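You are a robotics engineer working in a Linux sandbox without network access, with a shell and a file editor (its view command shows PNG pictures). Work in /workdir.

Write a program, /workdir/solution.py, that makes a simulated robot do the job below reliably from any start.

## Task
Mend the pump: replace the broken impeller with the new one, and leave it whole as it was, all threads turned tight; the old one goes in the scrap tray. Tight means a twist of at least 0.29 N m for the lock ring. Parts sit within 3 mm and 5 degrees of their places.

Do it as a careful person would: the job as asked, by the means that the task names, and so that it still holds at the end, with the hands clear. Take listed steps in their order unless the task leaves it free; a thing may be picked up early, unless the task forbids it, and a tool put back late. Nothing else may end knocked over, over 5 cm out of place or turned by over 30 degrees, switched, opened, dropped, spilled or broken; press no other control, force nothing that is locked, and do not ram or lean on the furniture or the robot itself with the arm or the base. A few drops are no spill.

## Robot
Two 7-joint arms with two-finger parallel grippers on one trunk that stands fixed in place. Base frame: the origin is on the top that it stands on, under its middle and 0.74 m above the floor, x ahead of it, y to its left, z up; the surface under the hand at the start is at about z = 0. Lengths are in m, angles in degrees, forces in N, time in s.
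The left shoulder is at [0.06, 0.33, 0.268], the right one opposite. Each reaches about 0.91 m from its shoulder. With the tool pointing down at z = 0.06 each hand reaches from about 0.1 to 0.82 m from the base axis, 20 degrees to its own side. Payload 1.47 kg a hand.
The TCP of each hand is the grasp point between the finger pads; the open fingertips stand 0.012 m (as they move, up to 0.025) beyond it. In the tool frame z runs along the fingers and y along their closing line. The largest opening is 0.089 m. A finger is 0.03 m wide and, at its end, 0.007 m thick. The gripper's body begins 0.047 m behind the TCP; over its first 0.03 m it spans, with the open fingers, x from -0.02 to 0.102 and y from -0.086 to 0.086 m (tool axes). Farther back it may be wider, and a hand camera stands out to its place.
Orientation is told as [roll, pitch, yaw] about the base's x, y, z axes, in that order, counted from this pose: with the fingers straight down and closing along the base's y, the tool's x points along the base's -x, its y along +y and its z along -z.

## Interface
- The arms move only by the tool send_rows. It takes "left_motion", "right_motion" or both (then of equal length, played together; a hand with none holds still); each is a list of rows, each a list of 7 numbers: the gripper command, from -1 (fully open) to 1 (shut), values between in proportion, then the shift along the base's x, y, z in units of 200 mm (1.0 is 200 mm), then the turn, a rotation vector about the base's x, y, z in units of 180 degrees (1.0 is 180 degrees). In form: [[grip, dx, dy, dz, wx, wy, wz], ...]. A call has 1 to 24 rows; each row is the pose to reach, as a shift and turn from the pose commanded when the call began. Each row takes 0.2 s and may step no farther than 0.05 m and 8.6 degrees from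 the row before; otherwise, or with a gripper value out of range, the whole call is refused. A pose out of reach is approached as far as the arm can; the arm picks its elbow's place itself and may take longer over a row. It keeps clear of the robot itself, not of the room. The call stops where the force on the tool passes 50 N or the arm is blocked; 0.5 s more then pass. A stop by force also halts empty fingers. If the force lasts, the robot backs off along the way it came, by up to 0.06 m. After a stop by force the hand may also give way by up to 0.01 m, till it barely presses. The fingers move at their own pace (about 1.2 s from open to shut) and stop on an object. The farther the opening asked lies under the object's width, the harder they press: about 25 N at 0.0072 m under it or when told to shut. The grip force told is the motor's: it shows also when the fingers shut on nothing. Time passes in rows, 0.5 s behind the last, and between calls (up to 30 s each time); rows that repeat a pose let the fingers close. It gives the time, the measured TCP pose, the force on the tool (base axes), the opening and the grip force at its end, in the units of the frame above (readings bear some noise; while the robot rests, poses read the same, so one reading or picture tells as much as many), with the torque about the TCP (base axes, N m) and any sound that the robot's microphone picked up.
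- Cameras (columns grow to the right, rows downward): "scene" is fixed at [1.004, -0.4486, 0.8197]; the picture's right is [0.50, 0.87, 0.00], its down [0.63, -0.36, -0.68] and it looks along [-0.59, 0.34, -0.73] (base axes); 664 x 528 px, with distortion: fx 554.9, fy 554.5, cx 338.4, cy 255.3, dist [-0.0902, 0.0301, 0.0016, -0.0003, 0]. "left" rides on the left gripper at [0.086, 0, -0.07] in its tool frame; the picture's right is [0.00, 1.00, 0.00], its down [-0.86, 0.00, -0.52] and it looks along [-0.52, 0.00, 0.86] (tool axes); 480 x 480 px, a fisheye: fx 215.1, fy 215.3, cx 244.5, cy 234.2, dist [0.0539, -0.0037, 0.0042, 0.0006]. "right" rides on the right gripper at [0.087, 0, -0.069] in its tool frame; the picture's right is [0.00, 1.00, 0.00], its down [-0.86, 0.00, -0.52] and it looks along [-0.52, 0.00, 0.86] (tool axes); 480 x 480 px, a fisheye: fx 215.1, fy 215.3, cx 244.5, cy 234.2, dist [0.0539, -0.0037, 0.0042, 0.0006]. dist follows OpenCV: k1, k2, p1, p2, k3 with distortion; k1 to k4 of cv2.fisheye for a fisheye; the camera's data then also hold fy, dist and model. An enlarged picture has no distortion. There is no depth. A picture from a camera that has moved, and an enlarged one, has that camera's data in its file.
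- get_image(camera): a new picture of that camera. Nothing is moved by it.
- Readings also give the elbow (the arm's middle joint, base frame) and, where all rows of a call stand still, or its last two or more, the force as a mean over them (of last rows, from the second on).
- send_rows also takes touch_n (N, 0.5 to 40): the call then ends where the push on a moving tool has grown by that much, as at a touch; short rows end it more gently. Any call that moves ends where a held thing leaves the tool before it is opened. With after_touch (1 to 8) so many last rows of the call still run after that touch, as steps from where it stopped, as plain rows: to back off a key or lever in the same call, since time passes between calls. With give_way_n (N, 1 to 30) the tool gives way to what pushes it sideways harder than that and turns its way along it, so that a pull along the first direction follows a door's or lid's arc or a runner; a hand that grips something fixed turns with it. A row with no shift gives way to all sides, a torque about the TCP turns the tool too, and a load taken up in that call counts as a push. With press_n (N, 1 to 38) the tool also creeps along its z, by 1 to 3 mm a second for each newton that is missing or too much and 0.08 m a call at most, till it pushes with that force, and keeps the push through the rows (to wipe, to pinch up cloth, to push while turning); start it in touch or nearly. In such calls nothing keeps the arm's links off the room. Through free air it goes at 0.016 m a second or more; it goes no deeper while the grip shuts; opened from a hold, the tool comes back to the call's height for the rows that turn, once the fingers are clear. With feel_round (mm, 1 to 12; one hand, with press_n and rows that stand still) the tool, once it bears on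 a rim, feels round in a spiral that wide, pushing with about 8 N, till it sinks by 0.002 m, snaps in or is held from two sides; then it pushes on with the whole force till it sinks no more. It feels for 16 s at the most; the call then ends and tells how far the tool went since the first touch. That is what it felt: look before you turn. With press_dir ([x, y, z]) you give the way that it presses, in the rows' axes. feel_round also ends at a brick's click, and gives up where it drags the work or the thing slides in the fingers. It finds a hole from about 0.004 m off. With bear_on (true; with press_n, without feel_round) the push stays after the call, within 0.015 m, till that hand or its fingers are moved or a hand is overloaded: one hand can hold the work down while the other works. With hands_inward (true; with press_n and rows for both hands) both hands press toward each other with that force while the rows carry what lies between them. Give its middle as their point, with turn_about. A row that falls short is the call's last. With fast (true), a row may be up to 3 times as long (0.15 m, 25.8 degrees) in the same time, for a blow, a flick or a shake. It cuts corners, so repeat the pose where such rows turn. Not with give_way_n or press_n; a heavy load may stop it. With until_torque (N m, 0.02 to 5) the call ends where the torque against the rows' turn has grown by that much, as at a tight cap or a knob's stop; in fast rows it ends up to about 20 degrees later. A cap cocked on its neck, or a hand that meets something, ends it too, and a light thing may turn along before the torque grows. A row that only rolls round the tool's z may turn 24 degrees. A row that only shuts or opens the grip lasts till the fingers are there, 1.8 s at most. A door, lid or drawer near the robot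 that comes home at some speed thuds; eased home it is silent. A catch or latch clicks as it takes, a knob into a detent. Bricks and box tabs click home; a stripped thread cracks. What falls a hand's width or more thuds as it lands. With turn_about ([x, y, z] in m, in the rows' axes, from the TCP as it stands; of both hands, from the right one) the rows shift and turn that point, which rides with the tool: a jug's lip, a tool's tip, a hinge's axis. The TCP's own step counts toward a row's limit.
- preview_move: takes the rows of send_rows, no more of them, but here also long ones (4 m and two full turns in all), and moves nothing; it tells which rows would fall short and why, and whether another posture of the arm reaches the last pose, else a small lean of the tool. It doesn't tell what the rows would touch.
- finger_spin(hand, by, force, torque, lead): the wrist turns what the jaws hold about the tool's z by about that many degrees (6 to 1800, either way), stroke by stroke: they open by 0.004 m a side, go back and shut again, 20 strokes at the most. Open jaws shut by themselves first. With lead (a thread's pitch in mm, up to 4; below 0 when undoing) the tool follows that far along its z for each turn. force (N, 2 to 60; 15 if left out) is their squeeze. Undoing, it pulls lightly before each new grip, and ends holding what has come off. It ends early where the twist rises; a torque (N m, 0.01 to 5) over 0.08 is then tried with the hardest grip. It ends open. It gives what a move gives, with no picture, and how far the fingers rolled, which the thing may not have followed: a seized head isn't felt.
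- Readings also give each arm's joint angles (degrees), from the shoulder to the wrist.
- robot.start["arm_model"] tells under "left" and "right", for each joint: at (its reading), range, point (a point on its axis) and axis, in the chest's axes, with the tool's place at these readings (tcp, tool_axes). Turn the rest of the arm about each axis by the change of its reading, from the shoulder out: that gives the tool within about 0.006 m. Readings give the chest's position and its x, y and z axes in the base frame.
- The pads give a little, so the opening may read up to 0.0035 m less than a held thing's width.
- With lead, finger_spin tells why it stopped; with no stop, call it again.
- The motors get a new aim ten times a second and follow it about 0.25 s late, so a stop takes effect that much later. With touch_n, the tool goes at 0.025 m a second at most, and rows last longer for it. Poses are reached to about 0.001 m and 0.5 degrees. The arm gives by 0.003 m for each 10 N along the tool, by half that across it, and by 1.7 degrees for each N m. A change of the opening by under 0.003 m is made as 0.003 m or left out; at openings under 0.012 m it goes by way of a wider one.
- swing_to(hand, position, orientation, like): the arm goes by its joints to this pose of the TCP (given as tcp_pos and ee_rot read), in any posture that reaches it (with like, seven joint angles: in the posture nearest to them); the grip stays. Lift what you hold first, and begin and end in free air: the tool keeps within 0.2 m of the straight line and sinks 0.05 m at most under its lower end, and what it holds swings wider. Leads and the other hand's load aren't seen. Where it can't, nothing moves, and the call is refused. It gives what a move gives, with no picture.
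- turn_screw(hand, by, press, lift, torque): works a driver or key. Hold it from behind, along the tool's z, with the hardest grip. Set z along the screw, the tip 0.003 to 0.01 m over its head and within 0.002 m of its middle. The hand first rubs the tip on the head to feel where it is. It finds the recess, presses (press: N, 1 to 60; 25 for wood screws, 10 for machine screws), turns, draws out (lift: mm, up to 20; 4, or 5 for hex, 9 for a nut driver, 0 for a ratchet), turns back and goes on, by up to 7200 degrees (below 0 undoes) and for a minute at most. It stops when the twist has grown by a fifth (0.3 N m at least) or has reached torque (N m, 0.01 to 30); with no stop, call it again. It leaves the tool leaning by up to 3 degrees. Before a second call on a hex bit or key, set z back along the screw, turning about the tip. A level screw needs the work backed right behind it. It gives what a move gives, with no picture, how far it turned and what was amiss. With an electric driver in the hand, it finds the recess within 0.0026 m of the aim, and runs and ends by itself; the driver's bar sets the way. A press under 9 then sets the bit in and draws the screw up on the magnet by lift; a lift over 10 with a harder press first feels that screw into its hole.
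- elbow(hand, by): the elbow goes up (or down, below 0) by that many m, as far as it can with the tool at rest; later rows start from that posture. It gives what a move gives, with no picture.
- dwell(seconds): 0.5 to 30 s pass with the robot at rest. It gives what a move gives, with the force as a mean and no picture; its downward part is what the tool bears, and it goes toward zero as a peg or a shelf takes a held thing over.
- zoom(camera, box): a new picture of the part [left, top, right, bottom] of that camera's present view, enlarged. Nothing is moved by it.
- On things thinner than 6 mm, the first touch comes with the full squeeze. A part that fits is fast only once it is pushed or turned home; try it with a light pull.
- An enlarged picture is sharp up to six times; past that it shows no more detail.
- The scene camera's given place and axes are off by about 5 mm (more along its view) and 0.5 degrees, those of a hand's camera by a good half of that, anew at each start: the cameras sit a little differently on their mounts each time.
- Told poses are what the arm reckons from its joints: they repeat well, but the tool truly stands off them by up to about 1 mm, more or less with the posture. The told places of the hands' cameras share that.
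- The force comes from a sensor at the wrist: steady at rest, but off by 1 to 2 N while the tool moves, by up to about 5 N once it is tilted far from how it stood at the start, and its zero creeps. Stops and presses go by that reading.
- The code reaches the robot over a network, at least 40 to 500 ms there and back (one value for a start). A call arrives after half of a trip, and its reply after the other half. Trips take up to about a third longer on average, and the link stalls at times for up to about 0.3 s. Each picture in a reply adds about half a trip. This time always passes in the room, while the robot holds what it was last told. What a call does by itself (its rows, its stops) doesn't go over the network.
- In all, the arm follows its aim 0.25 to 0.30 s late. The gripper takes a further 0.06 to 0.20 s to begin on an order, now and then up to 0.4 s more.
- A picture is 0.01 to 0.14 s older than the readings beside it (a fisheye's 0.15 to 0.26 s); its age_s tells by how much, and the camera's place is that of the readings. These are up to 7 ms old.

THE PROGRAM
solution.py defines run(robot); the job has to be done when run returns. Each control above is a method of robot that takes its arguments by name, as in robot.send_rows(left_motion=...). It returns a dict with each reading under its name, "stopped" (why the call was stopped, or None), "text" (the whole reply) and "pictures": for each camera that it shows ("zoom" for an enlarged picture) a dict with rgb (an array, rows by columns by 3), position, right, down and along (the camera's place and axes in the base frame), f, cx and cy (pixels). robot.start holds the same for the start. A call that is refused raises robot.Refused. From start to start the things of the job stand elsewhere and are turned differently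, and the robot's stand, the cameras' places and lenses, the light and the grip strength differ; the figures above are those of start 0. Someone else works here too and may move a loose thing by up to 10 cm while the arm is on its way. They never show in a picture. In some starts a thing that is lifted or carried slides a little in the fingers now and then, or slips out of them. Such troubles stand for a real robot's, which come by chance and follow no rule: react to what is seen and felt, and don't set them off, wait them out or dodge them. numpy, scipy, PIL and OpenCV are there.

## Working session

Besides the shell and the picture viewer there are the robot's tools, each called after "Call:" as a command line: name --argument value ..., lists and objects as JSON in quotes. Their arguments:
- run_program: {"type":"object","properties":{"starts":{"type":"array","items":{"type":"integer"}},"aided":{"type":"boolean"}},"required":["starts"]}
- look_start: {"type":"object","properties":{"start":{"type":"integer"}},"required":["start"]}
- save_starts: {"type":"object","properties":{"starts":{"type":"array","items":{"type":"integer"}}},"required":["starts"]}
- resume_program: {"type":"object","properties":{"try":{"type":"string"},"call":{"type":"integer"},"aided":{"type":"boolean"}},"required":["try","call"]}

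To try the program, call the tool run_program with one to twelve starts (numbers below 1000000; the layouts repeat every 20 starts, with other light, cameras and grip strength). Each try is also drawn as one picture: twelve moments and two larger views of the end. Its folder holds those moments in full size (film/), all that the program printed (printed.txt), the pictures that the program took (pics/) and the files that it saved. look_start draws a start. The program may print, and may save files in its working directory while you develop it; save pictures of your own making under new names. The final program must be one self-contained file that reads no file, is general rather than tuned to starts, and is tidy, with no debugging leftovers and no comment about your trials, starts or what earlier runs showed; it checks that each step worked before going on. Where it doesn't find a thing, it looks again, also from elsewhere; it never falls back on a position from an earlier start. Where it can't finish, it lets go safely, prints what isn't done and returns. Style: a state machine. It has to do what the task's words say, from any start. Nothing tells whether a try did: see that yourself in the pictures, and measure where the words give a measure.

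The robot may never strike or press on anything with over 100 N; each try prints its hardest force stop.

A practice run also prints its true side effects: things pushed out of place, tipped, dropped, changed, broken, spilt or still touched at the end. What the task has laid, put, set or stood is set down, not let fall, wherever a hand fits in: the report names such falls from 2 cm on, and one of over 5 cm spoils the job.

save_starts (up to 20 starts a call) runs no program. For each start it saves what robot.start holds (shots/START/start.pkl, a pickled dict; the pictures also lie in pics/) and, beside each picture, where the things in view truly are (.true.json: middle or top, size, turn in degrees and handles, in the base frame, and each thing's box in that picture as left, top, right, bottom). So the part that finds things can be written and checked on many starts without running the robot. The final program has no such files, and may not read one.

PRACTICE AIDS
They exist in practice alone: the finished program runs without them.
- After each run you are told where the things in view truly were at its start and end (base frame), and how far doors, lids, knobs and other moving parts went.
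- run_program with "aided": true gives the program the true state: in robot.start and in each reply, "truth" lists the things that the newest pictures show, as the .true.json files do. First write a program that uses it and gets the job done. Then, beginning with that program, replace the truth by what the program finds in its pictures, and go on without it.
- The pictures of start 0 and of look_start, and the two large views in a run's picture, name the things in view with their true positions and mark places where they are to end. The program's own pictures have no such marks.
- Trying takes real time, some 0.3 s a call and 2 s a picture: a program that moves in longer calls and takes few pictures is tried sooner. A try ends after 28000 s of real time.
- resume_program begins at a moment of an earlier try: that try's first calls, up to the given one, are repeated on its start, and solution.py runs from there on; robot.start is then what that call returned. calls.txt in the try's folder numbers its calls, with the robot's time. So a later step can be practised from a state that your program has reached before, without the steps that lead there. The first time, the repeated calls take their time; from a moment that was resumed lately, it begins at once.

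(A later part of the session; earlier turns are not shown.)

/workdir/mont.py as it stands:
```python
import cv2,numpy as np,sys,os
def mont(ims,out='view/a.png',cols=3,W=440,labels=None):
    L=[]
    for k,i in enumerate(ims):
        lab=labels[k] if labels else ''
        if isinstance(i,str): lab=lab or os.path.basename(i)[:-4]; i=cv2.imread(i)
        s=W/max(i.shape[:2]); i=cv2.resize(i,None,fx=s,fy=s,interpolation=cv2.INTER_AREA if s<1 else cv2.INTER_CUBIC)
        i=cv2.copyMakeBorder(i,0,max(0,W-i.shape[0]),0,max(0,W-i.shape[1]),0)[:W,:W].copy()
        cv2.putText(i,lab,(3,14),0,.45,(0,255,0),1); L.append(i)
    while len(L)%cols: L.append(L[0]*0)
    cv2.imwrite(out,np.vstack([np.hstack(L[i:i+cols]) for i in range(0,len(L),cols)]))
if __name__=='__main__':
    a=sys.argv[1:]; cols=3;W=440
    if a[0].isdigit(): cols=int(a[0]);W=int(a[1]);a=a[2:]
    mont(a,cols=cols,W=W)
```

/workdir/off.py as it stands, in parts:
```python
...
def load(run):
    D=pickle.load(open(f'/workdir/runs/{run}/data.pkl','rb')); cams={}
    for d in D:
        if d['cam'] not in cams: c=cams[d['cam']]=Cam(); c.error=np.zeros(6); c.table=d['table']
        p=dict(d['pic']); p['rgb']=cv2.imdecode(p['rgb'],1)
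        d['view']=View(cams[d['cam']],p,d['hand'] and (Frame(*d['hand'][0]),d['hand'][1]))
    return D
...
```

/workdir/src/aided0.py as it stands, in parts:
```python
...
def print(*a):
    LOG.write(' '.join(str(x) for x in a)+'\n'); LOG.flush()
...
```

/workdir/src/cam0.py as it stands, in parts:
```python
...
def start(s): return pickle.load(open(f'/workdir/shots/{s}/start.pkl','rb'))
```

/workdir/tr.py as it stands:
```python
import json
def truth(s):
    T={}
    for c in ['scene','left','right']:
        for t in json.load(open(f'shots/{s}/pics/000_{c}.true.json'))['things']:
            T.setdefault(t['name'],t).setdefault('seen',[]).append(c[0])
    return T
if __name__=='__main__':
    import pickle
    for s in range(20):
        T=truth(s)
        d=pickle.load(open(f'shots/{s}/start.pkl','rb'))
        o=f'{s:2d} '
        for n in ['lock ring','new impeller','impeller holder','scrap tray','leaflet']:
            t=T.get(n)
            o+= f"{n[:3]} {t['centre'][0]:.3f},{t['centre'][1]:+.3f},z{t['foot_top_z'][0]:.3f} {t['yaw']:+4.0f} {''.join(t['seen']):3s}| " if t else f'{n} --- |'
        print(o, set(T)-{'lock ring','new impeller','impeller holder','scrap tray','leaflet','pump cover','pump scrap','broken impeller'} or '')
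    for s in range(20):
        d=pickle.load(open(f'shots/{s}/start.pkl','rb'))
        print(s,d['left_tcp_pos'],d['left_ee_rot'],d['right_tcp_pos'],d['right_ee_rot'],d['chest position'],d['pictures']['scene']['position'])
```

```bash
cd /workdir; awk '/LOCATE \[3\]/,/SCREW_ON/' runs/022_start16/log.txt | grep -v preview | cut -c1-130 | awk '/foot/{f=$0;next} {if(f!=""&&$0~/!/)print f; f=""; print}' | sed 's/"stopped in row.*//' | head -120
```

```text
 302.8 LOCATE [3] left tcp [708.2  77.2 189.5] tw 0 gap 0.0308
    fit#22 new impeller left n1 sc 0.76 mid [428.5 239.1  34. ] tilt 0.2 ERR [ 1.5 -1.9 -1. ] ttilt 0 (0.1s)
 308.5 GRASP [3] left tcp [451.7  72.6 329.7] tw 0 gap 0.0308
    choose_grip left (30, 0)
    fit#23 new impeller left n1 sc 0.73 mid [428.6 239.1  34.3] tilt 0.2 ERR [ 1.6 -1.9 -0.7] ttilt 0 (0.1s)
    fit#24 new impeller left n1 sc 0.86 mid [429.  239.   34.5] tilt 0.2 ERR [ 2.  -2.  -0.5] ttilt 0 (0.1s)
 336.2 LIFT [3] left tcp [428.5 239.6  75.6] tw 30 gap 0.0121
 341.4 INSPECT [3] left tcp [428.7 239.8 190.1] tw 30 gap 0.0121 held [ 0.6  0.9 75.6] ang 0.3
    fit#25 new impeller left n1 sc 0.88 mid [428.7 239.  148.1] tilt 0.4 ERR [ 0.7 -2.  -0.9] ttilt 1 (0.1s)
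    measure_grip True [ 0.2  0.6 76.2] 0.5
 342.2 INSERT [3] left tcp [428.7 239.8 189.8] tw 30 gap 0.0121 held [ 0.2  0.6 76.2] ang 0.5
    fit#26 new impeller left n1 sc 0.92 mid [451.6  73.1 136.4] tilt 0.2 ERR [ 0.6 -1.9 -0.6] ttilt 0 (0.1s)
    measure_grip True [ 0.8  0.1 77.5] 0.5
        foot [ 0.1  0.3 39.9]
      ! 367.3 [0.4513, 0.0735, 0.1174] [0.1, 0.2, 0.7] [-0.03, 0.03, 0.0] [
 367.3 LET_GO [3] left tcp [451.3  73.5 117.4] tw 0 gap 0.0121 held [ 0.8  0.1 77.5] ang 0.5
 371.9 LOCATE [3] left tcp [450.9  73.3 189.7] tw -0 gap 0.0308
    fit#27 new impeller left n1 sc 0.79 mid [451.3  72.9  74.4] tilt 0.2 ERR [ 1.3 -2.1 -0.6] ttilt 0 (0.1s)
 372.7 LOCATE [2] left tcp [451.   73.4 189.4] tw 0 gap 0.0308
    fit#28 cover left n1 sc 0.89 mid [530.5 208.9  22.5] tilt 0.1 ERR [ 1.5 -2.1 -0.5] ttilt 0 (0.1s)
 379.1 GRASP [2] left tcp [530.8 209.3 330.4] tw -0 gap 0.0308
    choose_grip left (0, 0)
    fit#29 cover left n1 sc 0.94 mid [530.8 209.3  23.2] tilt 0.2 ERR [ 1.8 -1.7  0.2] ttilt 0 (0.1s)
    fit#30 cover left n1 sc 0.94 mid [531.1 209.6  23.3] tilt 0.2 ERR [ 2.1 -1.4  0.3] ttilt 0 (0.1s)
 406.3 LIFT [2] left tcp [530.6 209.3  46.4] tw -0 gap 0.0245
 411.6 INSPECT [2] left tcp [530.1 209.6 190.4] tw -0 gap 0.0245 held [ 0.2 -0.9 46.1] ang -0.1
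    fit#31 cover left n1 sc 0.97 mid [530.  208.8 167. ] tilt 0.2 ERR [ 1.  -1.2  0. ] ttilt 0 (0.1s)
    measure_grip True [ 0.1  0.4 46. ] -0.1
 412.4 INSERT [2] left tcp [529.9 209.7 190. ] tw -0 gap 0.0245 held [ 0.1  0.4 46. ] ang -0.1
      ! 414.1 [0.4863, 0.1328, 0.1899] [0.1, 0.0, 0.1] [-0.01, 0.02, -0.01] ['heard: thud', 'stopped in row 5 (left hand): the hel
   EXC Slipped  ['insert:937', 'travel:1073', 'move:1055']
 414.1 RECOVER [2] left tcp [486.3 132.8 189.9] tw -0 gap 0.0 held [ 0.1  0.4 46. ] ang -0.1
 416.8 BACK_OFF [2] left tcp [486.3 133.  189.8] tw -0 gap 0.0
 418.4 LOCATE [2] left tcp [486.3 132.9 189.8] tw -0 gap 0.0432
    fit#32 cover left n1 sc 0.00 none truth [0.546, 0.239, 0.023] 0 (0.1s)
    fit#32 cover left n146 sc 0.00 none truth [0.546, 0.239, 0.023] 0 (1.0s)
    fit#33 cover left n1 sc 0.00 none truth [0.546, 0.239, 0.023] 0 (0.1s)
    fit#33 cover left n146 sc 0.00 none truth [0.546, 0.239, 0.023] 0 (1.0s)
    fit#34 cover left n1 sc 0.84 mid [546.9 236.8  22.8] tilt 0.2 ERR [ 0.9 -2.2 -0.2] ttilt 0 (0.2s)
 426.8 GRASP [2] left tcp [486.  131.8 330. ] tw -0 gap 0.0432
    choose_grip left (0, 0)
    fit#35 cover left n1 sc 0.96 mid [547.3 237.8  23.2] tilt 0.2 ERR [ 1.3 -1.2  0.2] ttilt 0 (0.1s)
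    fit#36 cover left n1 sc 0.95 mid [547.4 237.7  23.5] tilt 0.3 ERR [ 1.4 -1.3  0.5] ttilt 0 (0.1s)
 455.5 LIFT [2] left tcp [547.  237.8  46.8] tw 0 gap 0.0245
 460.9 INSPECT [2] left tcp [546.9 237.4 190.3] tw 0 gap 0.0245 held [ 0.5  0.1 46.3] ang 0.2
    fit#37 cover left n1 sc 0.97 mid [547.3 236.9 167.3] tilt 0.2 ERR [ 1.3 -1.1  0.3] ttilt 0 (0.1s)
    measure_grip True [ 0.4  0.4 45.8] 0.2
 461.7 INSERT [2] left tcp [547.  237.4 190.1] tw 0 gap 0.0245 held [ 0.4  0.4 45.8] ang 0.2
    fit#38 cover left n1 sc 0.96 mid [452.3  72.8 144.8] tilt 0.1 ERR [ 1.3 -2.2 -0.2] ttilt 0 (0.1s)
    measure_grip True [ 0.6  0.1 45.5] 0.3
        foot [ 0.9 -1.  91. ]
      ! 482.1 [0.4516, 0.0725, 0.1365] [0.1, -0.1, 0.4] [-0.02, 0.0, 0.0] [
 484.1 INSERT [2] left tcp [451.5  72.9 166.9] tw -0 gap 0.0245 held [ 0.6  0.1 45.5] ang 0.3
    fit#39 cover left n1 sc 0.96 mid [450.5  74.3 144.1] tilt 0.3 ERR [ 1.5 -1.7  0.1] ttilt 0 (0.1s)
    measure_grip True [ 0.6  0.1 45.6] 0.3
        foot [-0.2  0.1 91.2]
      ! 500.7 [0.4505, 0.0736, 0.1368] [0.0, -0.2, 0.7] [0.04, 0.01, 0.0] [
 502.5 INSERT [2] left tcp [450.2  73.9 166.7] tw -0 gap 0.0245 held [ 0.6  0.1 45.6] ang 0.3
    fit#40 cover left n1 sc 0.97 mid [450.   72.6 144.3] tilt 0.3 ERR [ 1.  -1.4  0.3] ttilt 1 (0.1s)
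    measure_grip True [ 0.8  0.2 45.3] 0.3
        foot [-0.4 -0.3 91.6]
      ! 519.1 [0.4502, 0.0733, 0.1369] [0.0, -0.2, 0.7] [0.04, -0.02, 0.0] [
 520.9 INSERT [2] left tcp [450.4  73.5 166.9] tw -0 gap 0.0245 held [ 0.8  0.2 45.3] ang 0.3
    fit#41 cover left n1 sc 0.96 mid [450.7  73.7 144.1] tilt 0.4 ERR [ 0.7 -1.3  0.1] ttilt 1 (0.1s)
    measure_grip True [ 0.7  0.5 45.4] 0.2
        foot [ 0.9  0.6 91.5]
      ! 537.4 [0.452, 0.0742, 0.1369] [-0.2, -0.1, 0.7] [0.02, 0.0, 0.0] [
 539.3 SET_DOWN [2] left tcp [451.3  74.7 166.3] tw 0 gap 0.0245 held [ 0.7  0.5 45.4] ang 0.2
    fit#42 cover left n1 sc 0.97 mid [529.7 210.1  52.6] tilt 0.4 ERR [ 1.7 -0.9 -0.4] ttilt 0 (0.1s)
    measure_grip True [ 0.6  0.5 45.7] 0.2
      ! 553.6 [0.5293, 0.2109, 0.0459] [0.0, -0.2, 0.4] [0.02, -0.02, 0.0] [
 553.6 LET_GO [2] left tcp [529.3 210.9  45.9] tw -0 gap 0.0239 held [ 0.6  0.5 45.7] ang 0.2
 558.3 LOCATE [2] left tcp [528.8 210.8 190.1] tw -0 gap 0.0432
    fit#43 cover left n1 sc 0.87 mid [529.5 209.7  23.2] tilt 0.2 ERR [ 1.5 -1.3  0.2] ttilt 0 (0.1s)
 559.1 GRASP [2] left tcp [528.7 210.9 189.7] tw -0 gap 0.0432
    choose_grip left (0, 0)
    fit#44 cover left n1 sc 0.93 mid [529.3 210.   23.2] tilt 0.2 ERR [ 1.3 -1.   0.2] ttilt 0 (0.1s)
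    fit#45 cover left n1 sc 0.95 mid [529.6 210.2  23.1] tilt 0.2 ERR [ 1.6 -0.8  0.1] ttilt 0 (0.1s)
 584.2 LIFT [2] left tcp [529.3 210.8  46.1] tw -0 gap 0.0239
 589.7 INSPECT [2] left tcp [529.3 210.1 190.3] tw 0 gap 0.0239 held [ 0.6  0.2 46. ] ang 0.3
    fit#46 cover left n1 sc 0.98 mid [528.6 209.7 167.6] tilt 0.3 ERR [ 1.6 -1.3  0.6] ttilt 0 (0.1s)
    measure_grip True [-0.3  0.3 45.4] 0.3
 590.6 INSERT [2] left tcp [529.2 210.1 190. ] tw 0 gap 0.0239 held [-0.3  0.3 45.4] ang 0.3
    fit#47 cover left n1 sc 0.96 mid [453.   71.9 144.3] tilt 0.1 ERR [ 1.  -2.1  0.3] ttilt 0 (0.1s)
    measure_grip True [ 0.2  0.1 45.3] 0.3
        foot [ 1.5 -1.3 91.2]
      ! 610.5 [0.4525, 0.0719, 0.1365] [0.1, 0.0, 0.7] [-0.01, -0.01, 0.0] [
 612.3 INSERT [2] left tcp [452.9  72.9 166.4] tw -0 gap 0.0239 held [ 0.2  0.1 45.3] ang 0.3
    fit#48 cover left n1 sc 0.96 mid [449.5  74.2 144.1] tilt 0.2 ERR [ 1.5 -1.8  0.1] ttilt 0 (0.1s)
    measure_grip True [ 0.   0.4 45.5] 0.3
        foot [-1.   0.7 90.8]
      ! 628.9 [0.4504, 0.074, 0.1363] [-0.2, 0.1, 1.0] [-0.01, -0.02, 0.0] [
 630.9 INSERT [2] left tcp [449.9  74.4 167. ] tw 0 gap 0.0239 held [ 0.   0.4 45.5] ang 0.3
    fit#49 cover left n1 sc 0.96 mid [451.2  72.4 144.7] tilt 0.6 ERR [ 1.2 -1.6 -0.3] ttilt 1 (0.1s)
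    measure_grip True [ 0.3  0.  45.4] 0.0
        foot [ 0.6 -0.9 91. ]
      ! 647.2 [0.4515, 0.0723, 0.1364] [0.0, 0.2, 0.5] [-0.01, -0.01, 0.0] [
 649.2 INSERT [2] left tcp [451.8  72.4 166.7] tw -0 gap 0.0239 held [ 0.3  0.  45.4] ang 0.0
    fit#50 cover left n1 sc 0.96 mid [449.9  74.  144.4] tilt 0.1 ERR [ 0.9 -2.   0.4] ttilt 0 (0.1s)
    measure_grip True [-0.2  0.4 45.1] 0.2
        foot [ 0.1  0.3 85.5]
      ! 666.5 [0.4515, 0.0735, 0.1306] [0.0, -0.1, 1.0] [0.01, -0.02, 0.0] [
 666.5 LET_GO [2] left tcp [451.5  73.5 130.6] tw 0 gap 0.0239 held [-0.2  0.4 45.1] ang 0.2
 670.8 LOCATE [2] left tcp [451.1  74.4 190. ] tw 0 gap 0.0428
    fit#51 cover left n1 sc 0.88 mid [451.4  73.6 108. ] tilt 0.1 ERR [ 1.4 -1.4 -0. ] ttilt 0 (0.1s)
 671.7 LOCATE [1] left tcp [451.1  74.4 189.8] tw 0 gap 0.0428
    fit#52 lock ring left n1 sc 0.93 mid [450.7 -79.8   7.1] tilt 0.3 ERR [ 0.7 -1.8 -2.9] ttilt 0 (0.1s)
 678.1 GRASP [1] left tcp [451.8 -80.6 329.7] tw -0 gap 0.0428
    choose_grip left (30, 0)
    fit#53 lock ring left n1 sc 0.97 mid [451.3 -80.    9.7] tilt 0.1 ERR [ 1.3 -2.  -0.3] ttilt 0 (0.1s)
    fit#54 lock ring left n1 sc 0.97 mid [451.2 -80.    9.8] tilt 0.1 ERR [ 1.2 -2.  -0.2] ttilt 0 (0.1s)
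 708.1 LIFT [1] left tcp [451.1 -80.4  23.4] tw 30 gap 0.0576
 713.9 INSPECT [1] left tcp [451.  -80.3 190.7] tw 30 gap 0.0576 held [ 0.1 -0.5 23.6] ang 0.3
    fit#55 lock ring left n1 sc 0.97 mid [451.  -80.8 177.2] tilt 0.1 ERR [ 1.  -1.8  0.2] ttilt 0 (0.1s)
    measure_grip True [ 0.2  0.4 23.4] 0.3
 714.7 INSERT [1] left tcp [451.  -80.4 190.6] tw 30 gap 0.0576 held [ 0.2  0.4 23.4] ang 0.3
    fit#56 lock ring left n1 sc 0.96 mid [451.6  73.1 152.8] tilt 0.1 ERR [ 1.6 -1.9 -0.2] ttilt 0 (0.1s)
    measure_grip True [ 0.5  0.3 23.6] 0.3
        foot [ 0.2  0.2 84.9]
      ! 736.9 [0.4512, 0.0738, 0.1085] [0.0, -0.1, 0.8] [0.02, -0.01, 0.01] [
```

```bash
cd /workdir && grep -v "preview\|foot\|Tz\|measure_grip" runs/022_start8/log.txt | cut -c1-170 | sed 's/"stopped in row.*//' | sed -n 14,150p
```

```text
    calibrated 0.94 mid [275.4 101.   89. ] tilt 0.1 ERR [0.4 1.  0. ] ttilt 0 [-3.4 -2.4  0.3 -3.2  0.5  1.4]
  62.9 LOCATE [6] left tcp [278.3  98.7 127.9] tw -120 gap 0.0889
    fit#11 lock ring left n1 sc 0.97 mid [275.  100.8  89.1] tilt 0.8 ERR [-0.   0.8  0.1] ttilt 0 (0.2s)
  65.9 GRASP [6] left tcp [278.3  98.7 127.9] tw -120 gap 0.0889
    choose_grip left (0, 0)
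  97.9 UNSCREW [6] left tcp [274.3 100.2 103.1] tw 0 gap 0.0563
 112.5 UNSCREW [6] left tcp [274.7  99.6 105.1] tw 131 gap 0.0581
 133.9 UNSCREW [6] left tcp [274.6  99.8 106.7] tw 130 gap 0.0563
 148.7 UNSCREW [6] left tcp [274.7  99.5 107.6] tw 130 gap 0.0576
 164.4 UNSCREW [6] left tcp [274.7  99.5 109. ] tw 131 gap 0.0581
 185.4 UNSCREW [6] left tcp [275.  100.  110.1] tw 130 gap 0.0563
 187.1 LIFT [6] left tcp [275.  100.4 112.8] tw 130 gap 0.0563
 192.6 INSPECT [6] left tcp [275.4 101.5 190.5] tw 130 gap 0.0563 held [ 0.7  0.4 24. ] ang -0.0
    fit#12 lock ring left n1 sc 0.95 mid [276.  103.  175.4] tilt 0.5 ERR [-0.   1.  -0.6] ttilt 0 (0.2s)
 193.7 SET_DOWN [6] left tcp [275.3 101.4 190.4] tw 130 gap 0.0563 held [ 1.5  0.6 25. ] ang -0.6
    fit#13 lock ring left n1 sc 0.97 mid [411.5 172.3  40.6] tilt 0.6 ERR [0.5 0.3 0.6] ttilt 1 (0.2s)
      ! 214.0 [0.4115, 0.1718, 0.0253] [0.1, 0.5, 0.7] [-0.02, 0.03, 0.03] [
 214.0 LET_GO [6] left tcp [411.5 171.8  25.3] tw -60 gap 0.0561 held [-0.2 -0.9 24.7] ang -0.6
 219.8 LOCATE [6] left tcp [410.5 172.1 189.9] tw -60 gap 0.0763
    fit#14 lock ring left n1 sc 0.95 mid [410.8 173.1   8.9] tilt 0.2 ERR [-0.2  1.1 -1.1] ttilt 0 (0.2s)
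 220.9 LOCATE [5] left tcp [410.4 172.2 189.9] tw -60 gap 0.0763
    fit#15 cover left n1 sc 0.87 mid [275.4 102.1 108.4] tilt 0.3 ERR [-0.6  1.1  0.4] ttilt 0 (0.2s)
 230.1 GRASP [5] left tcp [275.4 100.9 329.8] tw -0 gap 0.0763
    choose_grip left (0, 0)
 256.8 LIFT [5] left tcp [275.3 101.6 131.9] tw -0 gap 0.0249
 262.2 INSPECT [5] left tcp [275.9 102.2 190.5] tw -0 gap 0.0249 held [-0.6 -0.7 46.5] ang -0.5
    fit#16 cover left n1 sc 0.95 mid [277.1 102.1 167.3] tilt 1.0 ERR [0.1 1.1 0.3] ttilt 1 (0.3s)
 263.3 SET_DOWN [5] left tcp [275.8 102.3 190.3] tw -0 gap 0.0249 held [ 0.9 -0.6 46. ] ang -0.3
      ! 266.6 [0.3316, -0.0136, 0.1897] [0.0, 0.4, 0.0] [-0.07, -0.02, 0.01] ['heard: thud', 'stopped in row 7 (left hand): the held thing left the tool; the commanded po
   EXC Slipped  ['set_down:910', 'travel:1073', 'move:1055']
 266.6 RECOVER [5] left tcp [331.6 -13.6 189.7] tw 1 gap 0.0 held [ 0.9 -0.6 46. ] ang -0.3
 269.4 BACK_OFF [5] left tcp [331.7 -13.8 189.9] tw 1 gap 0.0
 271.5 LOCATE [5] left tcp [331.6 -13.9 189.9] tw 1 gap 0.0431
    fit#17 cover left n1 sc 0.00 none truth [0.509, -0.065, 0.018] 106 (0.1s)
    fit#17 cover left n146 sc 0.00 none truth [0.509, -0.065, 0.018] 106 (1.2s)
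    fit#18 cover left n1 sc 0.00 none truth [0.509, -0.065, 0.018] 106 (0.1s)
    fit#18 cover left n146 sc 0.00 none truth [0.509, -0.065, 0.018] 106 (1.2s)
    fit#19 cover left n1 sc 0.23 mid [503.1 -68.5  22.1] tilt 1.4 ERR [-5.9 -3.5  4.1] ttilt 106 (0.2s)
    fit#19 cover left n146 sc 0.81 mid [508.  -64.6  17.6] tilt 107.0 ERR [-1.   0.4 -0.4] ttilt 106 (1.8s)
 283.4 LOCATE [4] left tcp [333.  -13.5 329.5] tw 0 gap 0.0431
    fit#20 broken impeller left n1 sc 0.77 mid [274.5 101.5  73.4] tilt 0.1 ERR [-0.5  1.5 -1.6] ttilt 0 (0.2s)
 291.4 GRASP [4] left tcp [274.6 100.8 330.2] tw -0 gap 0.0431
    choose_grip left (0, 0)
 319.6 LIFT [4] left tcp [274.5 102.  117.7] tw -0 gap 0.0121
 325.1 INSPECT [4] left tcp [274.6 101.4 190. ] tw 0 gap 0.0121 held [ 0.2  0.3 78.8] ang -0.2
    fit#21 broken impeller left n1 sc 0.80 mid [275.7 101.6 146.3] tilt 0.9 ERR [-0.3  1.6 -0.7] ttilt 1 (0.2s)
    fit#21 broken impeller left n25 sc 0.80 mid [275.7 101.6 146.4] tilt 0.9 ERR [-0.3  1.6 -0.6] ttilt 1 (0.3s)
 326.2 SCRAP [4] left tcp [274.5 101.3 189.9] tw 0 gap 0.0121 held [ 0.8 -0.6 78. ] ang 0.1
    fit#22 broken impeller left n1 sc 0.85 mid [279.8 362.5  80.6] tilt 0.5 ERR [ 0.8  0.5 -0.4] ttilt 0 (0.1s)
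      ! 344.4 [0.2781, 0.3615, 0.0815] [0.0, 0.6, 0.5] [-0.09, 0.03, 0.03] [
 344.4 LET_GO [4] left tcp [278.1 361.5  81.5] tw -0 gap 0.0121 held [ 1.6 -0.5 77.7] ang -0.1
 349.8 LOCATE [4] left tcp [277.4 361.8 190.5] tw -0 gap 0.0308
    fit#23 broken impeller left n1 sc 0.77 mid [279.4 362.4  37.9] tilt 0.1 ERR [ 0.4  0.4 -1.1] ttilt 0 (0.1s)
 350.9 LOCATE [3] left tcp [277.4 361.8 190.3] tw -0 gap 0.0308
    fit#24 new impeller left n1 sc 0.86 mid [386.1  33.8  33.7] tilt 0.2 ERR [-0.9  0.8 -1.3] ttilt 0 (0.1s)
 360.6 GRASP [3] left tcp [275.9 100.7 329.4] tw 0 gap 0.0308
    choose_grip left (0, 0)
    fit#25 new impeller left n1 sc 0.72 mid [387.1  33.8  35.1] tilt 0.2 ERR [0.1 0.8 0.1] ttilt 0 (0.1s)
    fit#26 new impeller left n1 sc 0.78 mid [387.4  34.1  34.7] tilt 0.2 ERR [ 0.4  1.1 -0.3] ttilt 0 (0.1s)
 394.4 LIFT [3] left tcp [386.8  33.4  76.6] tw 0 gap 0.0121
 400.4 INSPECT [3] left tcp [387.1  34.2 190.9] tw 0 gap 0.0121 held [-0.2 -0.7 76.4] ang -0.1
    fit#27 new impeller left n1 sc 0.79 mid [387.   35.8 140.8] tilt 0.2 ERR [-0.   0.8 -0.2] ttilt 0 (0.1s)
    fit#27 new impeller left n25 sc 0.79 mid [387.   35.8 140.8] tilt 0.2 ERR [-0.   0.8 -0.2] ttilt 0 (0.3s)
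 401.4 INSERT [3] left tcp [386.9  34.2 190.5] tw 0 gap 0.0121 held [-1.2 -1.1 84.2] ang -0.2
    fit#28 new impeller left n1 sc 0.84 mid [275.4 100.8 138.2] tilt 0.4 ERR [0.4 0.8 0.2] ttilt 0 (0.1s)
      ! 430.9 [0.2754, 0.0983, 0.1244] [0.2, 0.5, 0.6] [-0.05, 0.07, 0.02] [
 430.9 LET_GO [3] left tcp [275.4  98.3 124.4] tw 1 gap 0.0121 held [-1.1 -1.3 84.5] ang 0.0
 435.8 LOCATE [3] left tcp [274.7  98.9 189.7] tw 1 gap 0.0308
    fit#29 new impeller left n1 sc 0.75 mid [275.6 100.6  74.9] tilt 0.2 ERR [ 0.6  0.6 -0.1] ttilt 0 (0.1s)
 436.9 LOCATE [2] left tcp [274.7  98.8 189.5] tw 1 gap 0.0308
    fit#30 cover left n1 sc 0.89 mid [508.5 -63.7  17.2] tilt 106.6 ERR [-0.5  1.3 -0.8] ttilt 106 (0.1s)
 446.9 GRASP [2] left tcp [508.7 -64.8 330.1] tw -0 gap 0.0308
    choose_grip left (0, 0)
    fit#31 cover left n1 sc 0.48 mid [508.8 -64.4  18.8] tilt 106.5 ERR [-0.2  0.6  0.8] ttilt 106 (0.1s)
 462.8 BACK_OFF [2] left tcp [516.5 -59.   78.3] tw -108 gap 0.0429
 466.7 LOCATE [2] left tcp [516.9 -58.8 190.8] tw -108 gap 0.0429
    fit#32 cover left n1 sc 0.70 mid [509.1 -63.6  18.7] tilt 106.7 ERR [0.1 1.4 0.7] ttilt 106 (0.1s)
 467.8 GRASP [2] left tcp [516.9 -58.7 190.7] tw -108 gap 0.0429
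    choose_grip left (0, -50.0)
      ! 475.7 [0.5279, -0.0528, 0.1595] [-0.1, 0.5, -0.8] [-0.1, 0.08, 0.08] [
   EXC Blocked  ['grasp:849']
 475.7 BACK_OFF [2] left tcp [527.9 -52.8 159.5] tw -109 gap 0.0429
 478.5 LOCATE [2] left tcp [528.1 -52.8 191.4] tw -110 gap 0.0429
    fit#33 cover left n1 sc 0.86 mid [509.8 -63.6  17.7] tilt 106.3 ERR [ 0.8  1.4 -0.3] ttilt 106 (0.1s)
 479.6 GRASP [2] left tcp [528.  -52.7 191.2] tw -110 gap 0.0429
    choose_grip left (0, -50.0)
      ! 485.6 [0.5282, -0.053, 0.1521] [0.1, 0.7, -0.2] [-0.07, 0.05, 0.07] ['the left wrist leant on something, up to 17 N', 
   EXC Blocked  ['grasp:849']
 485.6 BACK_OFF [2] left tcp [528.2 -53.  152.1] tw -110 gap 0.0429
 488.4 LOCATE [2] left tcp [527.8 -52.3 190.7] tw -110 gap 0.0429
    fit#34 cover left n1 sc 0.87 mid [509.8 -63.5  17.9] tilt 106.2 ERR [ 0.8  1.5 -0.1] ttilt 106 (0.1s)
 489.4 GRASP [2] left tcp [527.8 -52.4 190.8] tw -110 gap 0.0429
    choose_grip left (0, -50.0)
      ! 496.0 [0.53, -0.0536, 0.1347] [-0.1, 0.6, -0.6] [-0.1, 0.07, 0.08] ['the left wrist leant on something, up to 22 N', 'stops so far: 1', 'stopped in row 14 (left h
   EXC Blocked  ['grasp:849']
 496.0 BACK_OFF [2] left tcp [530.  -53.6 134.7] tw -110 gap 0.0429
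 498.8 LOCATE [2] left tcp [530.1 -54.1 191. ] tw -110 gap 0.0429
    fit#35 cover left n1 sc 0.87 mid [509.8 -63.4  17.8] tilt 106.2 ERR [ 0.8  1.6 -0.2] ttilt 106 (0.1s)
 499.9 GRASP [2] left tcp [529.9 -54.1 190.5] tw -110 gap 0.0429
    choose_grip left (0, -50.0)
    fit#36 cover left n1 sc 0.84 mid [509.6 -63.8  18. ] tilt 105.7 ERR [0.6 1.2 0. ] ttilt 106 (0.1s)
    fit#37 cover left n1 sc 0.76 mid [509.4 -63.8  19.2] tilt 106.6 ERR [0.4 1.2 1.2] ttilt 106 (0.1s)
 533.5 LIFT [2] left tcp [528.4 -52.6  30.1] tw -109 gap 0.0235
      ! 539.8 [0.5284, -0.0527, 0.1899] [0.1, 0.6, -0.2] [-0.07, 0.06, 0.06] ['heard: thud', 'stops so far: 1', 'stopped in row 7 (left hand): the held thing left the too
   EXC Slipped  ['lift:887', 'move:1055']
 539.8 RECOVER [2] left tcp [528.4 -52.7 189.9] tw -109 gap 0.0 held [25.1  0.2 36.5] ang 56.7
 542.7 BACK_OFF [2] left tcp [528.6 -52.5 190. ] tw -110 gap 0.0
 544.6 LOCATE [2] left tcp [528.6 -52.5 189.9] tw -110 gap 0.0429
    fit#38 cover left n1 sc 0.00 none truth [0.539, -0.268, 0.018] 106 (0.1s)
    fit#38 cover left n146 sc 0.00 none truth [0.539, -0.268, 0.018] 106 (0.9s)
    fit#39 cover left n1 sc 0.00 none truth [0.539, -0.268, 0.018] 106 (0.1s)
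    fit#39 cover left n146 sc 0.00 none truth [0.539, -0.268, 0.018] 106 (0.9s)
    fit#40 cover left n1 sc 0.22 mid [ 533.1 -262.4   22.3] tilt 0.7 ERR [-5.9  5.6  4.3] ttilt 106 (0.1s)
    fit#40 cover left n146 sc 0.74 mid [ 537.1 -267.2   18.4] tilt 106.8 ERR [-1.9  0.8  0.4] ttilt 106 (1.2s)
 558.8 GRASP [2] left tcp [509.4 -64.1 329.8] tw -0 gap 0.0429
    choose_grip right (0, -50.0)
    fit#41 cover right n1 sc 0.81 mid [ 536.3 -265.3   11.2] tilt 106.2 ERR [-2.7  2.7 -6.8] ttilt 106 (0.1s)
    fit#42 cover right n1 sc 0.66 mid [ 536.1 -265.8   11.3] tilt 105.9 ERR [-2.9  2.2 -6.7] ttilt 106 (0.1s)
 608.5 LIFT [2] right tcp [ 546.1 -284.5   29.7] tw 112 gap 0.024
 615.0 INSPECT [2] right tcp [ 546.  -284.1  190.7] tw 112 gap 0.024 held [18.6 -0.3 41. ] ang 56.0
    fit#43 cover right n1 sc 0.80 mid [ 535.  -265.9  172. ] tilt 106.2 ERR [-3.   2.1 -7. ] ttilt 106 (0.1s)
 616.1 SET_DOWN [2] right tcp [ 546.  -284.1  190.5] tw 112 gap 0.024 held [18.5 -1.3 41. ] ang 56.1
    fit#44 cover right n1 sc 0.79 mid [439.8  12.   59. ] tilt 23.9 ERR [-6.2  2.  -3. ] ttilt 24 (0.1s)
    fit#44 cover right n25 sc 0.79 mid [439.8  12.   59. ] tilt 23.9 ERR [-6.2  2.  -3. ] ttilt 24 (0.4s)
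      ! 636.9 [0.4552, 0.0118, 0.0478] [-0.3, -0.4, 0.4] [0.04, -0.04, -0.02] ['stops so far: 1', 
 636.9 LET_GO [2] right tcp [455.2  11.8  47.8] tw -29 gap 0.024 held [18.3 -3.  40.2] ang 55.9
 642.4 LOCATE [2] right tcp [455.2  12.1 190.5] tw -29 gap 0.0431
    fit#45 cover right n1 sc 0.21 mid [458.7  15.7  23.3] tilt 20.2 ERR [-4.3  2.7  0.3] ttilt 0 (0.1s)
    fit#45 cover right n146 sc 0.94 mid [457.5  15.6  19.3] tilt 0.4 ERR [-5.5  2.6 -3.7] ttilt 0 (1.3s)
 643.5 GRASP [2] right tcp [455.1  12.3 190.1] tw -29 gap 0.0431
      ! 648.2 [0.4554, 0.012, 0.3255] [-0.2, -0.2, -0.4] [0.01, 0.0, 0.0] ['right hand out of reach, approached as far as the arm can: row 6 (row 6: the arm is stretched;
    choose_grip left (0, 0)
    fit#46 cover left n1 sc 0.92 mid [463.   13.4  23.5] tilt 0.2 ERR [-0.   0.4  0.5] ttilt 0 (0.1s)
    fit#47 cover left n1 sc 0.92 mid [463.2  13.6  23.5] tilt 0.1 ERR [0.2 0.6 0.5] ttilt 0 (0.1s)
 688.9 LIFT [2] left tcp [462.8  14.   46.4] tw -0 gap 0.0244
 695.2 INSPECT [2] left tcp [462.5  13.2 190. ] tw -0 gap 0.0244 held [ 0.5  0.1 45.9] ang -0.2
    fit#48 cover left n1 sc 0.95 mid [464.   13.6 167.1] tilt 0.2 ERR [1.  0.6 0.1] ttilt 0 (0.1s)
```

```bash
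cd /workdir && grep -l "leant" runs/02*/log.txt; grep -h "leant" runs/022_start8/log.txt | cut -c1-420; grep -h "Slipped" -B1 runs/02[12]*/log.txt | grep "!" | cut -c1-60;  grep -h "RECOVER" runs/02[12]*/log.txt; python3 - <<'EOF'
import pickle, numpy as np, json, glob
np.set_printoptions(precision=3, suppress=True)
s=pickle.load(open('shots/8/start.pkl','rb'))
m=s['arm_model']['left']
tcp=np.array(m['tcp']); R=np.array(m['tool_axes'])
print(m.keys()); print(tcp, R)
for p,a in zip(m['point'],m['axis']): print(np.array(p), np.array(a), (np.array(p)-tcp)@R.T, (np.array(p)-tcp)@R)
for f in glob.glob('shots/*/*/*.true.json')+glob.glob('shots/*/*.true.json'):
    pass
import tr
for k in range(20):
    t=tr.truth(k); l=t.get('leaflet'); print(k, l and (l['centre'], l['size'], l['yaw']), t['lock ring']['centre'][:2])
EOF
```

```text
runs/022_start8/log.txt
      ! 485.6 [0.5282, -0.053, 0.1521] [0.1, 0.7, -0.2] [-0.07, 0.05, 0.07] ['the left wrist leant on something, up to 17 N', "stopped in row 11 (left hand): the force on the tool changed by as much as was asked; the commanded pose now lies on the row's line, as far along as t"]
      ! 496.0 [0.53, -0.0536, 0.1347] [-0.1, 0.6, -0.6] [-0.1, 0.07, 0.08] ['the left wrist leant on something, up to 22 N', 'stops so far: 1', 'stopped in row 14 (left hand): the arm was blocked; the commanded pose is now the measured one']
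      ! 499.1 [0.3388, -0.25, 0.1894] [-0.3, -0.1, -0.6] [0.
      ! 414.1 [0.4863, 0.1328, 0.1899] [0.1, 0.0, 0.1] [-0.0
      ! 318.6 [0.4248, -0.0741, 0.1901] [1.0, -0.1, -0.1] [0
      ! 266.6 [0.3316, -0.0136, 0.1897] [0.0, 0.4, 0.0] [-0.
      ! 539.8 [0.5284, -0.0527, 0.1899] [0.1, 0.6, -0.2] [-0
 499.1 RECOVER [2] right tcp [ 338.8 -250.   189.4] tw 0 gap 0.0 held [-0.3 -0.1 45.9] ang -0.1
 414.1 RECOVER [2] left tcp [486.3 132.8 189.9] tw -0 gap 0.0 held [ 0.1  0.4 46. ] ang -0.1
 318.6 RECOVER [4] right tcp [424.8 -74.1 190.1] tw 34 gap 0.0 held [-0.4 -0.  78.6] ang 0.4
 266.6 RECOVER [5] left tcp [331.6 -13.6 189.7] tw 1 gap 0.0 held [ 0.9 -0.6 46. ] ang -0.3
 539.8 RECOVER [2] left tcp [528.4 -52.7 189.9] tw -109 gap 0.0 held [25.1  0.2 36.5] ang 56.7
dict_keys(['at', 'range', 'point', 'axis', 'slides', 'tcp', 'tool_axes'])
[0.39  0.503 0.094] [[-1.     0.001  0.001]
 [ 0.001  1.     0.   ]
 [-0.001  0.    -1.   ]]
[0.06 0.33 0.  ] [ 0.  0. -1.] [ 0.33  -0.173  0.094] [ 0.33  -0.173  0.094]
[0.06 0.33 0.  ] [-0.695  0.719  0.   ] [ 0.33  -0.173  0.094] [ 0.33  -0.173  0.094]
[-0.014  0.258  0.274] [ 0.254  0.245 -0.936] [ 0.404 -0.245 -0.18 ] [ 0.404 -0.245 -0.18 ]
[0.028 0.283 0.292] [-0.525  0.848  0.08 ] [ 0.362 -0.221 -0.198] [ 0.362 -0.221 -0.198]
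[0.326 0.463 0.341] [-0.844 -0.53   0.082] [ 0.064 -0.041 -0.247] [ 0.064 -0.041 -0.247]
[0.326 0.463 0.341] [-0.532  0.847  0.001] [ 0.064 -0.041 -0.247] [ 0.064 -0.041 -0.247]
[0.39  0.503 0.244] [ 0.001 -0.     1.   ] [ 0.    0.   -0.15] [-0.    0.   -0.15]
0 ([0.534, 0.17, 0.133], [0.42, 0.193, 0.265], 4.0) [0.55, -0.075]
1 ([0.59, -0.211, 0.133], [0.42, 0.193, 0.265], 173.0) [0.45, 0.075]
2 ([0.607, 0.079, 0.133], [0.42, 0.193, 0.265], -101.0) [0.275, 0.05]
3 ([0.54, 0.147, 0.133], [0.42, 0.193, 0.265], -75.0) [0.275, 0.15]
4 ([0.539, 0.013, 0.133], [0.42, 0.193, 0.265], -108.0) [0.225, 0.0]
5 ([0.488, 0.224, 0.133], [0.42, 0.193, 0.265], -89.0) [0.275, 0.1]
6 None [0.55, -0.075]
7 ([0.667, -0.222, 0.133], [0.42, 0.193, 0.265], -175.0) [0.55, 0.075]
8 None [0.275, 0.1]
9 ([0.677, 0.205, 0.133], [0.42, 0.193, 0.265], -14.0) [0.55, -0.075]
10 ([0.504, -0.019, 0.133], [0.42, 0.193, 0.265], -96.0) [0.275, 0.1]
11 ([0.543, 0.108, 0.133], [0.42, 0.193, 0.265], -89.0) [0.225, 0.05]
12 ([0.513, 0.177, 0.133], [0.42, 0.193, 0.265], 12.0) [0.55, -0.075]
13 ([0.591, 0.115, 0.133], [0.42, 0.193, 0.265], -84.0) [0.225, 0.05]
14 ([0.567, 0.065, 0.133], [0.42, 0.193, 0.265], -102.0) [0.225, 0.0]
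15 ([0.586, 0.038, 0.133], [0.42, 0.193, 0.265], -94.0) [0.225, 0.0]
16 ([0.478, -0.282, 0.133], [0.42, 0.193, 0.265], -163.0) [0.45, 0.075]
17 ([0.594, 0.104, 0.133], [0.42, 0.193, 0.265], -95.0) [0.225, 0.05]
18 ([0.577, 0.07, 0.133], [0.42, 0.193, 0.265], -102.0) [0.275, 0.1]
19 ([0.644, 0.108, 0.133], [0.42, 0.193, 0.265], -81.0) [0.275, 0.05]
```

View /workdir/runs/022_start8/film.png

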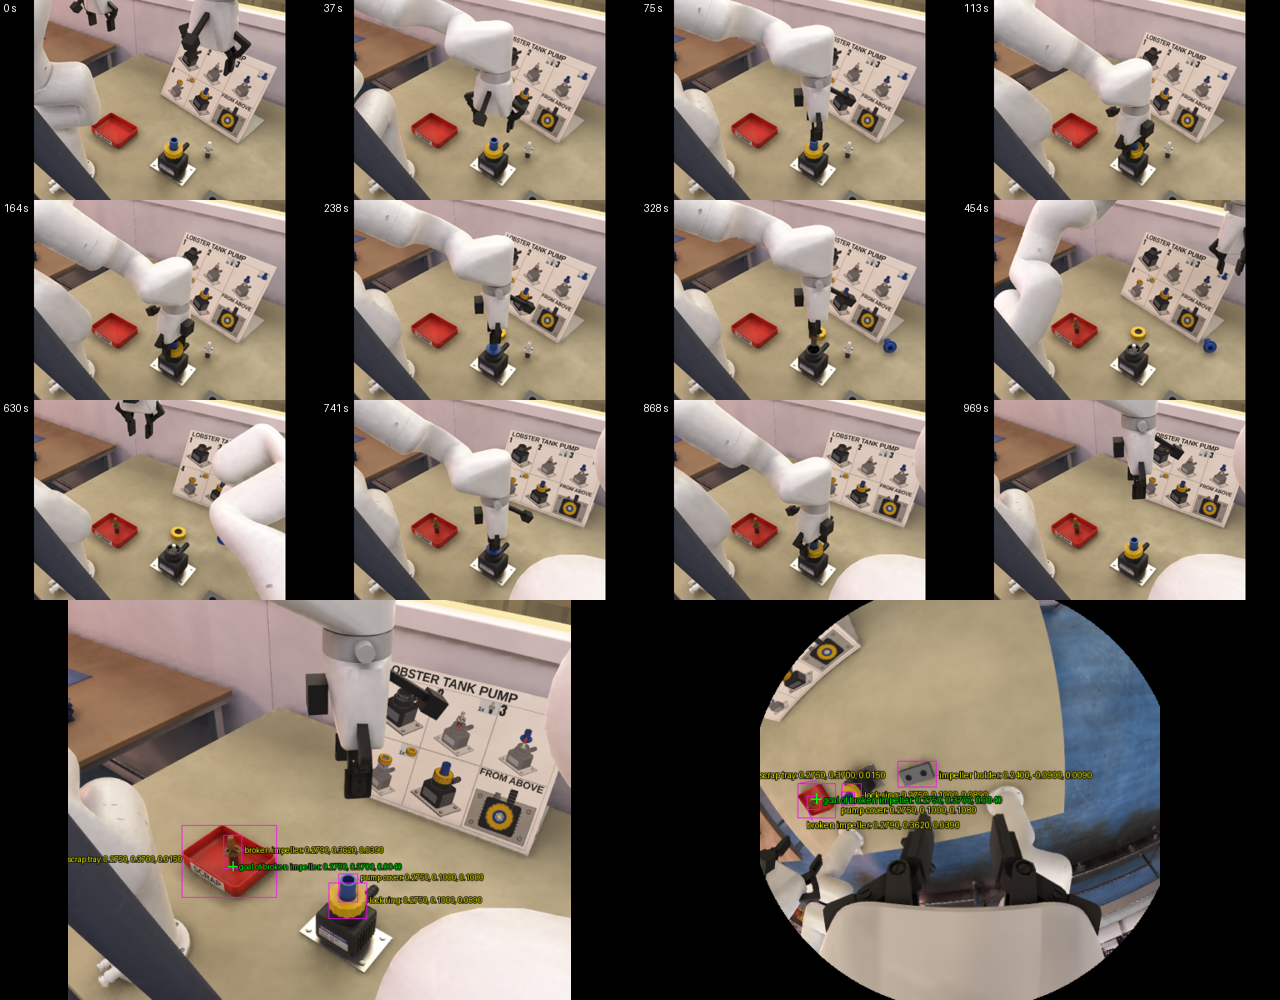

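```bash
cd /workdir && ls runs/022_start8/pics | wc -l; ls runs/022_start8/pics | grep -v zoom | grep png | tr '\n' ' '; cat runs/022_start8/pics/$(ls runs/022_start8/pics | grep left.json | sed -n 2p); cat off.py | head -40; cat tr.py
```

```text
186
000_left.png 000_right.png 000_scene.png 001_left.png 006_right.png 019_left.png 023_left.png 027_left.png 058_left.png 156_left.png 163_left.png 202_left.png 210_left.png 245_left.png 247_left.png 258_left.png 264_left.png 320_left.png 326_left.png 342_left.png 352_left.png 360_left.png 368_left.png 402_left.png 459_right.png 527_left.png 533_left.png 576_left.png {"position": [0.3048, 0.5041, 0.4316], "right": [0.0027, 1.0, 0.0001], "down": [0.8565, -0.0024, 0.5161], "along": [0.5161, -0.0013, -0.8565], "f": 215.1, "cx": 244.5, "cy": 234.2, "fy": 215.3, "dist": [0.0539, -0.0037, 0.0042, 0.0006], "model": "fisheye", "age_s": 0.189}import sys,pickle,numpy as np,cv2,types
M=types.ModuleType('M'); exec(''.join(open(f'/workdir/src/{n}.py').read() for n in ('a_base','b_vision')),M.__dict__); globals().update({k:v for k,v in M.__dict__.items() if not k.startswith('__')})
from mont import mont
np.set_printoptions(precision=2,suppress=True,linewidth=170)
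PARTS={'lock ring':RING,'pump cover':COVER,'broken impeller':OLD,'new impeller':NEW}
class Cam: pass
def load(run):
    D=pickle.load(open(f'/workdir/runs/{run}/data.pkl','rb')); cams={}
    for d in D:
        if d['cam'] not in cams: c=cams[d['cam']]=Cam(); c.error=np.zeros(6); c.table=d['table']
        p=dict(d['pic']); p['rgb']=cv2.imdecode(p['rgb'],1)
        d['view']=View(cams[d['cam']],p,d['hand'] and (Frame(*d['hand'][0]),d['hand'][1]))
    return D
def draw(view,solids,others=(),s=1):
    im=(255*(view.picture['rgb'][...,::-1]/255.)**.7).astype(np.uint8).copy()
    for x in solids:
        if x[1] is None: continue
        P,A,_=outline(*x,view,[*others,*(y for y in solids if y is not x)])
        if len(P)<1: continue
        o,c,_=edge_offsets(view,P,A,.0008)
        for u,oo,cc in zip(view.project(P),o,c): cv2.circle(im,tuple((u*8).round().astype(int)),10,(0,255,0) if cc>.5 and abs(oo)<1.2 else (0,0,255) if cc>.5 else (255,0,255),-1,cv2.LINE_AA,3)
    return im
def calib(D):
    V=[d['view'] for d in D if d['tag']=='cal']; c=D[0]['pump']
    return V,calibrate(V,Pose(at(c+[.004,-.003,0],.079),UP))
import json
def truth(s):
    T={}
    for c in ['scene','left','right']:
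        for t in json.load(open(f'shots/{s}/pics/000_{c}.true.json'))['things']:
            T.setdefault(t['name'],t).setdefault('seen',[]).append(c[0])
    return T
if __name__=='__main__':
    import pickle
    for s in range(20):
        T=truth(s)
        d=pickle.load(open(f'shots/{s}/start.pkl','rb'))
        o=f'{s:2d} '
        for n in ['lock ring','new impeller','impeller holder','scrap tray','leaflet']:
            t=T.get(n)
            o+= f"{n[:3]} {t['centre'][0]:.3f},{t['centre'][1]:+.3f},z{t['foot_top_z'][0]:.3f} {t['yaw']:+4.0f} {''.join(t['seen']):3s}| " if t else f'{n} --- |'
        print(o, set(T)-{'lock ring','new impeller','impeller holder','scrap tray','leaflet','pump cover','pump scrap','broken impeller'} or '')
    for s in range(20):
        d=pickle.load(open(f'shots/{s}/start.pkl','rb'))
        print(s,d['left_tcp_pos'],d['left_ee_rot'],d['right_tcp_pos'],d['right_ee_rot'],d['chest position'],d['pictures']['scene']['position'])
```

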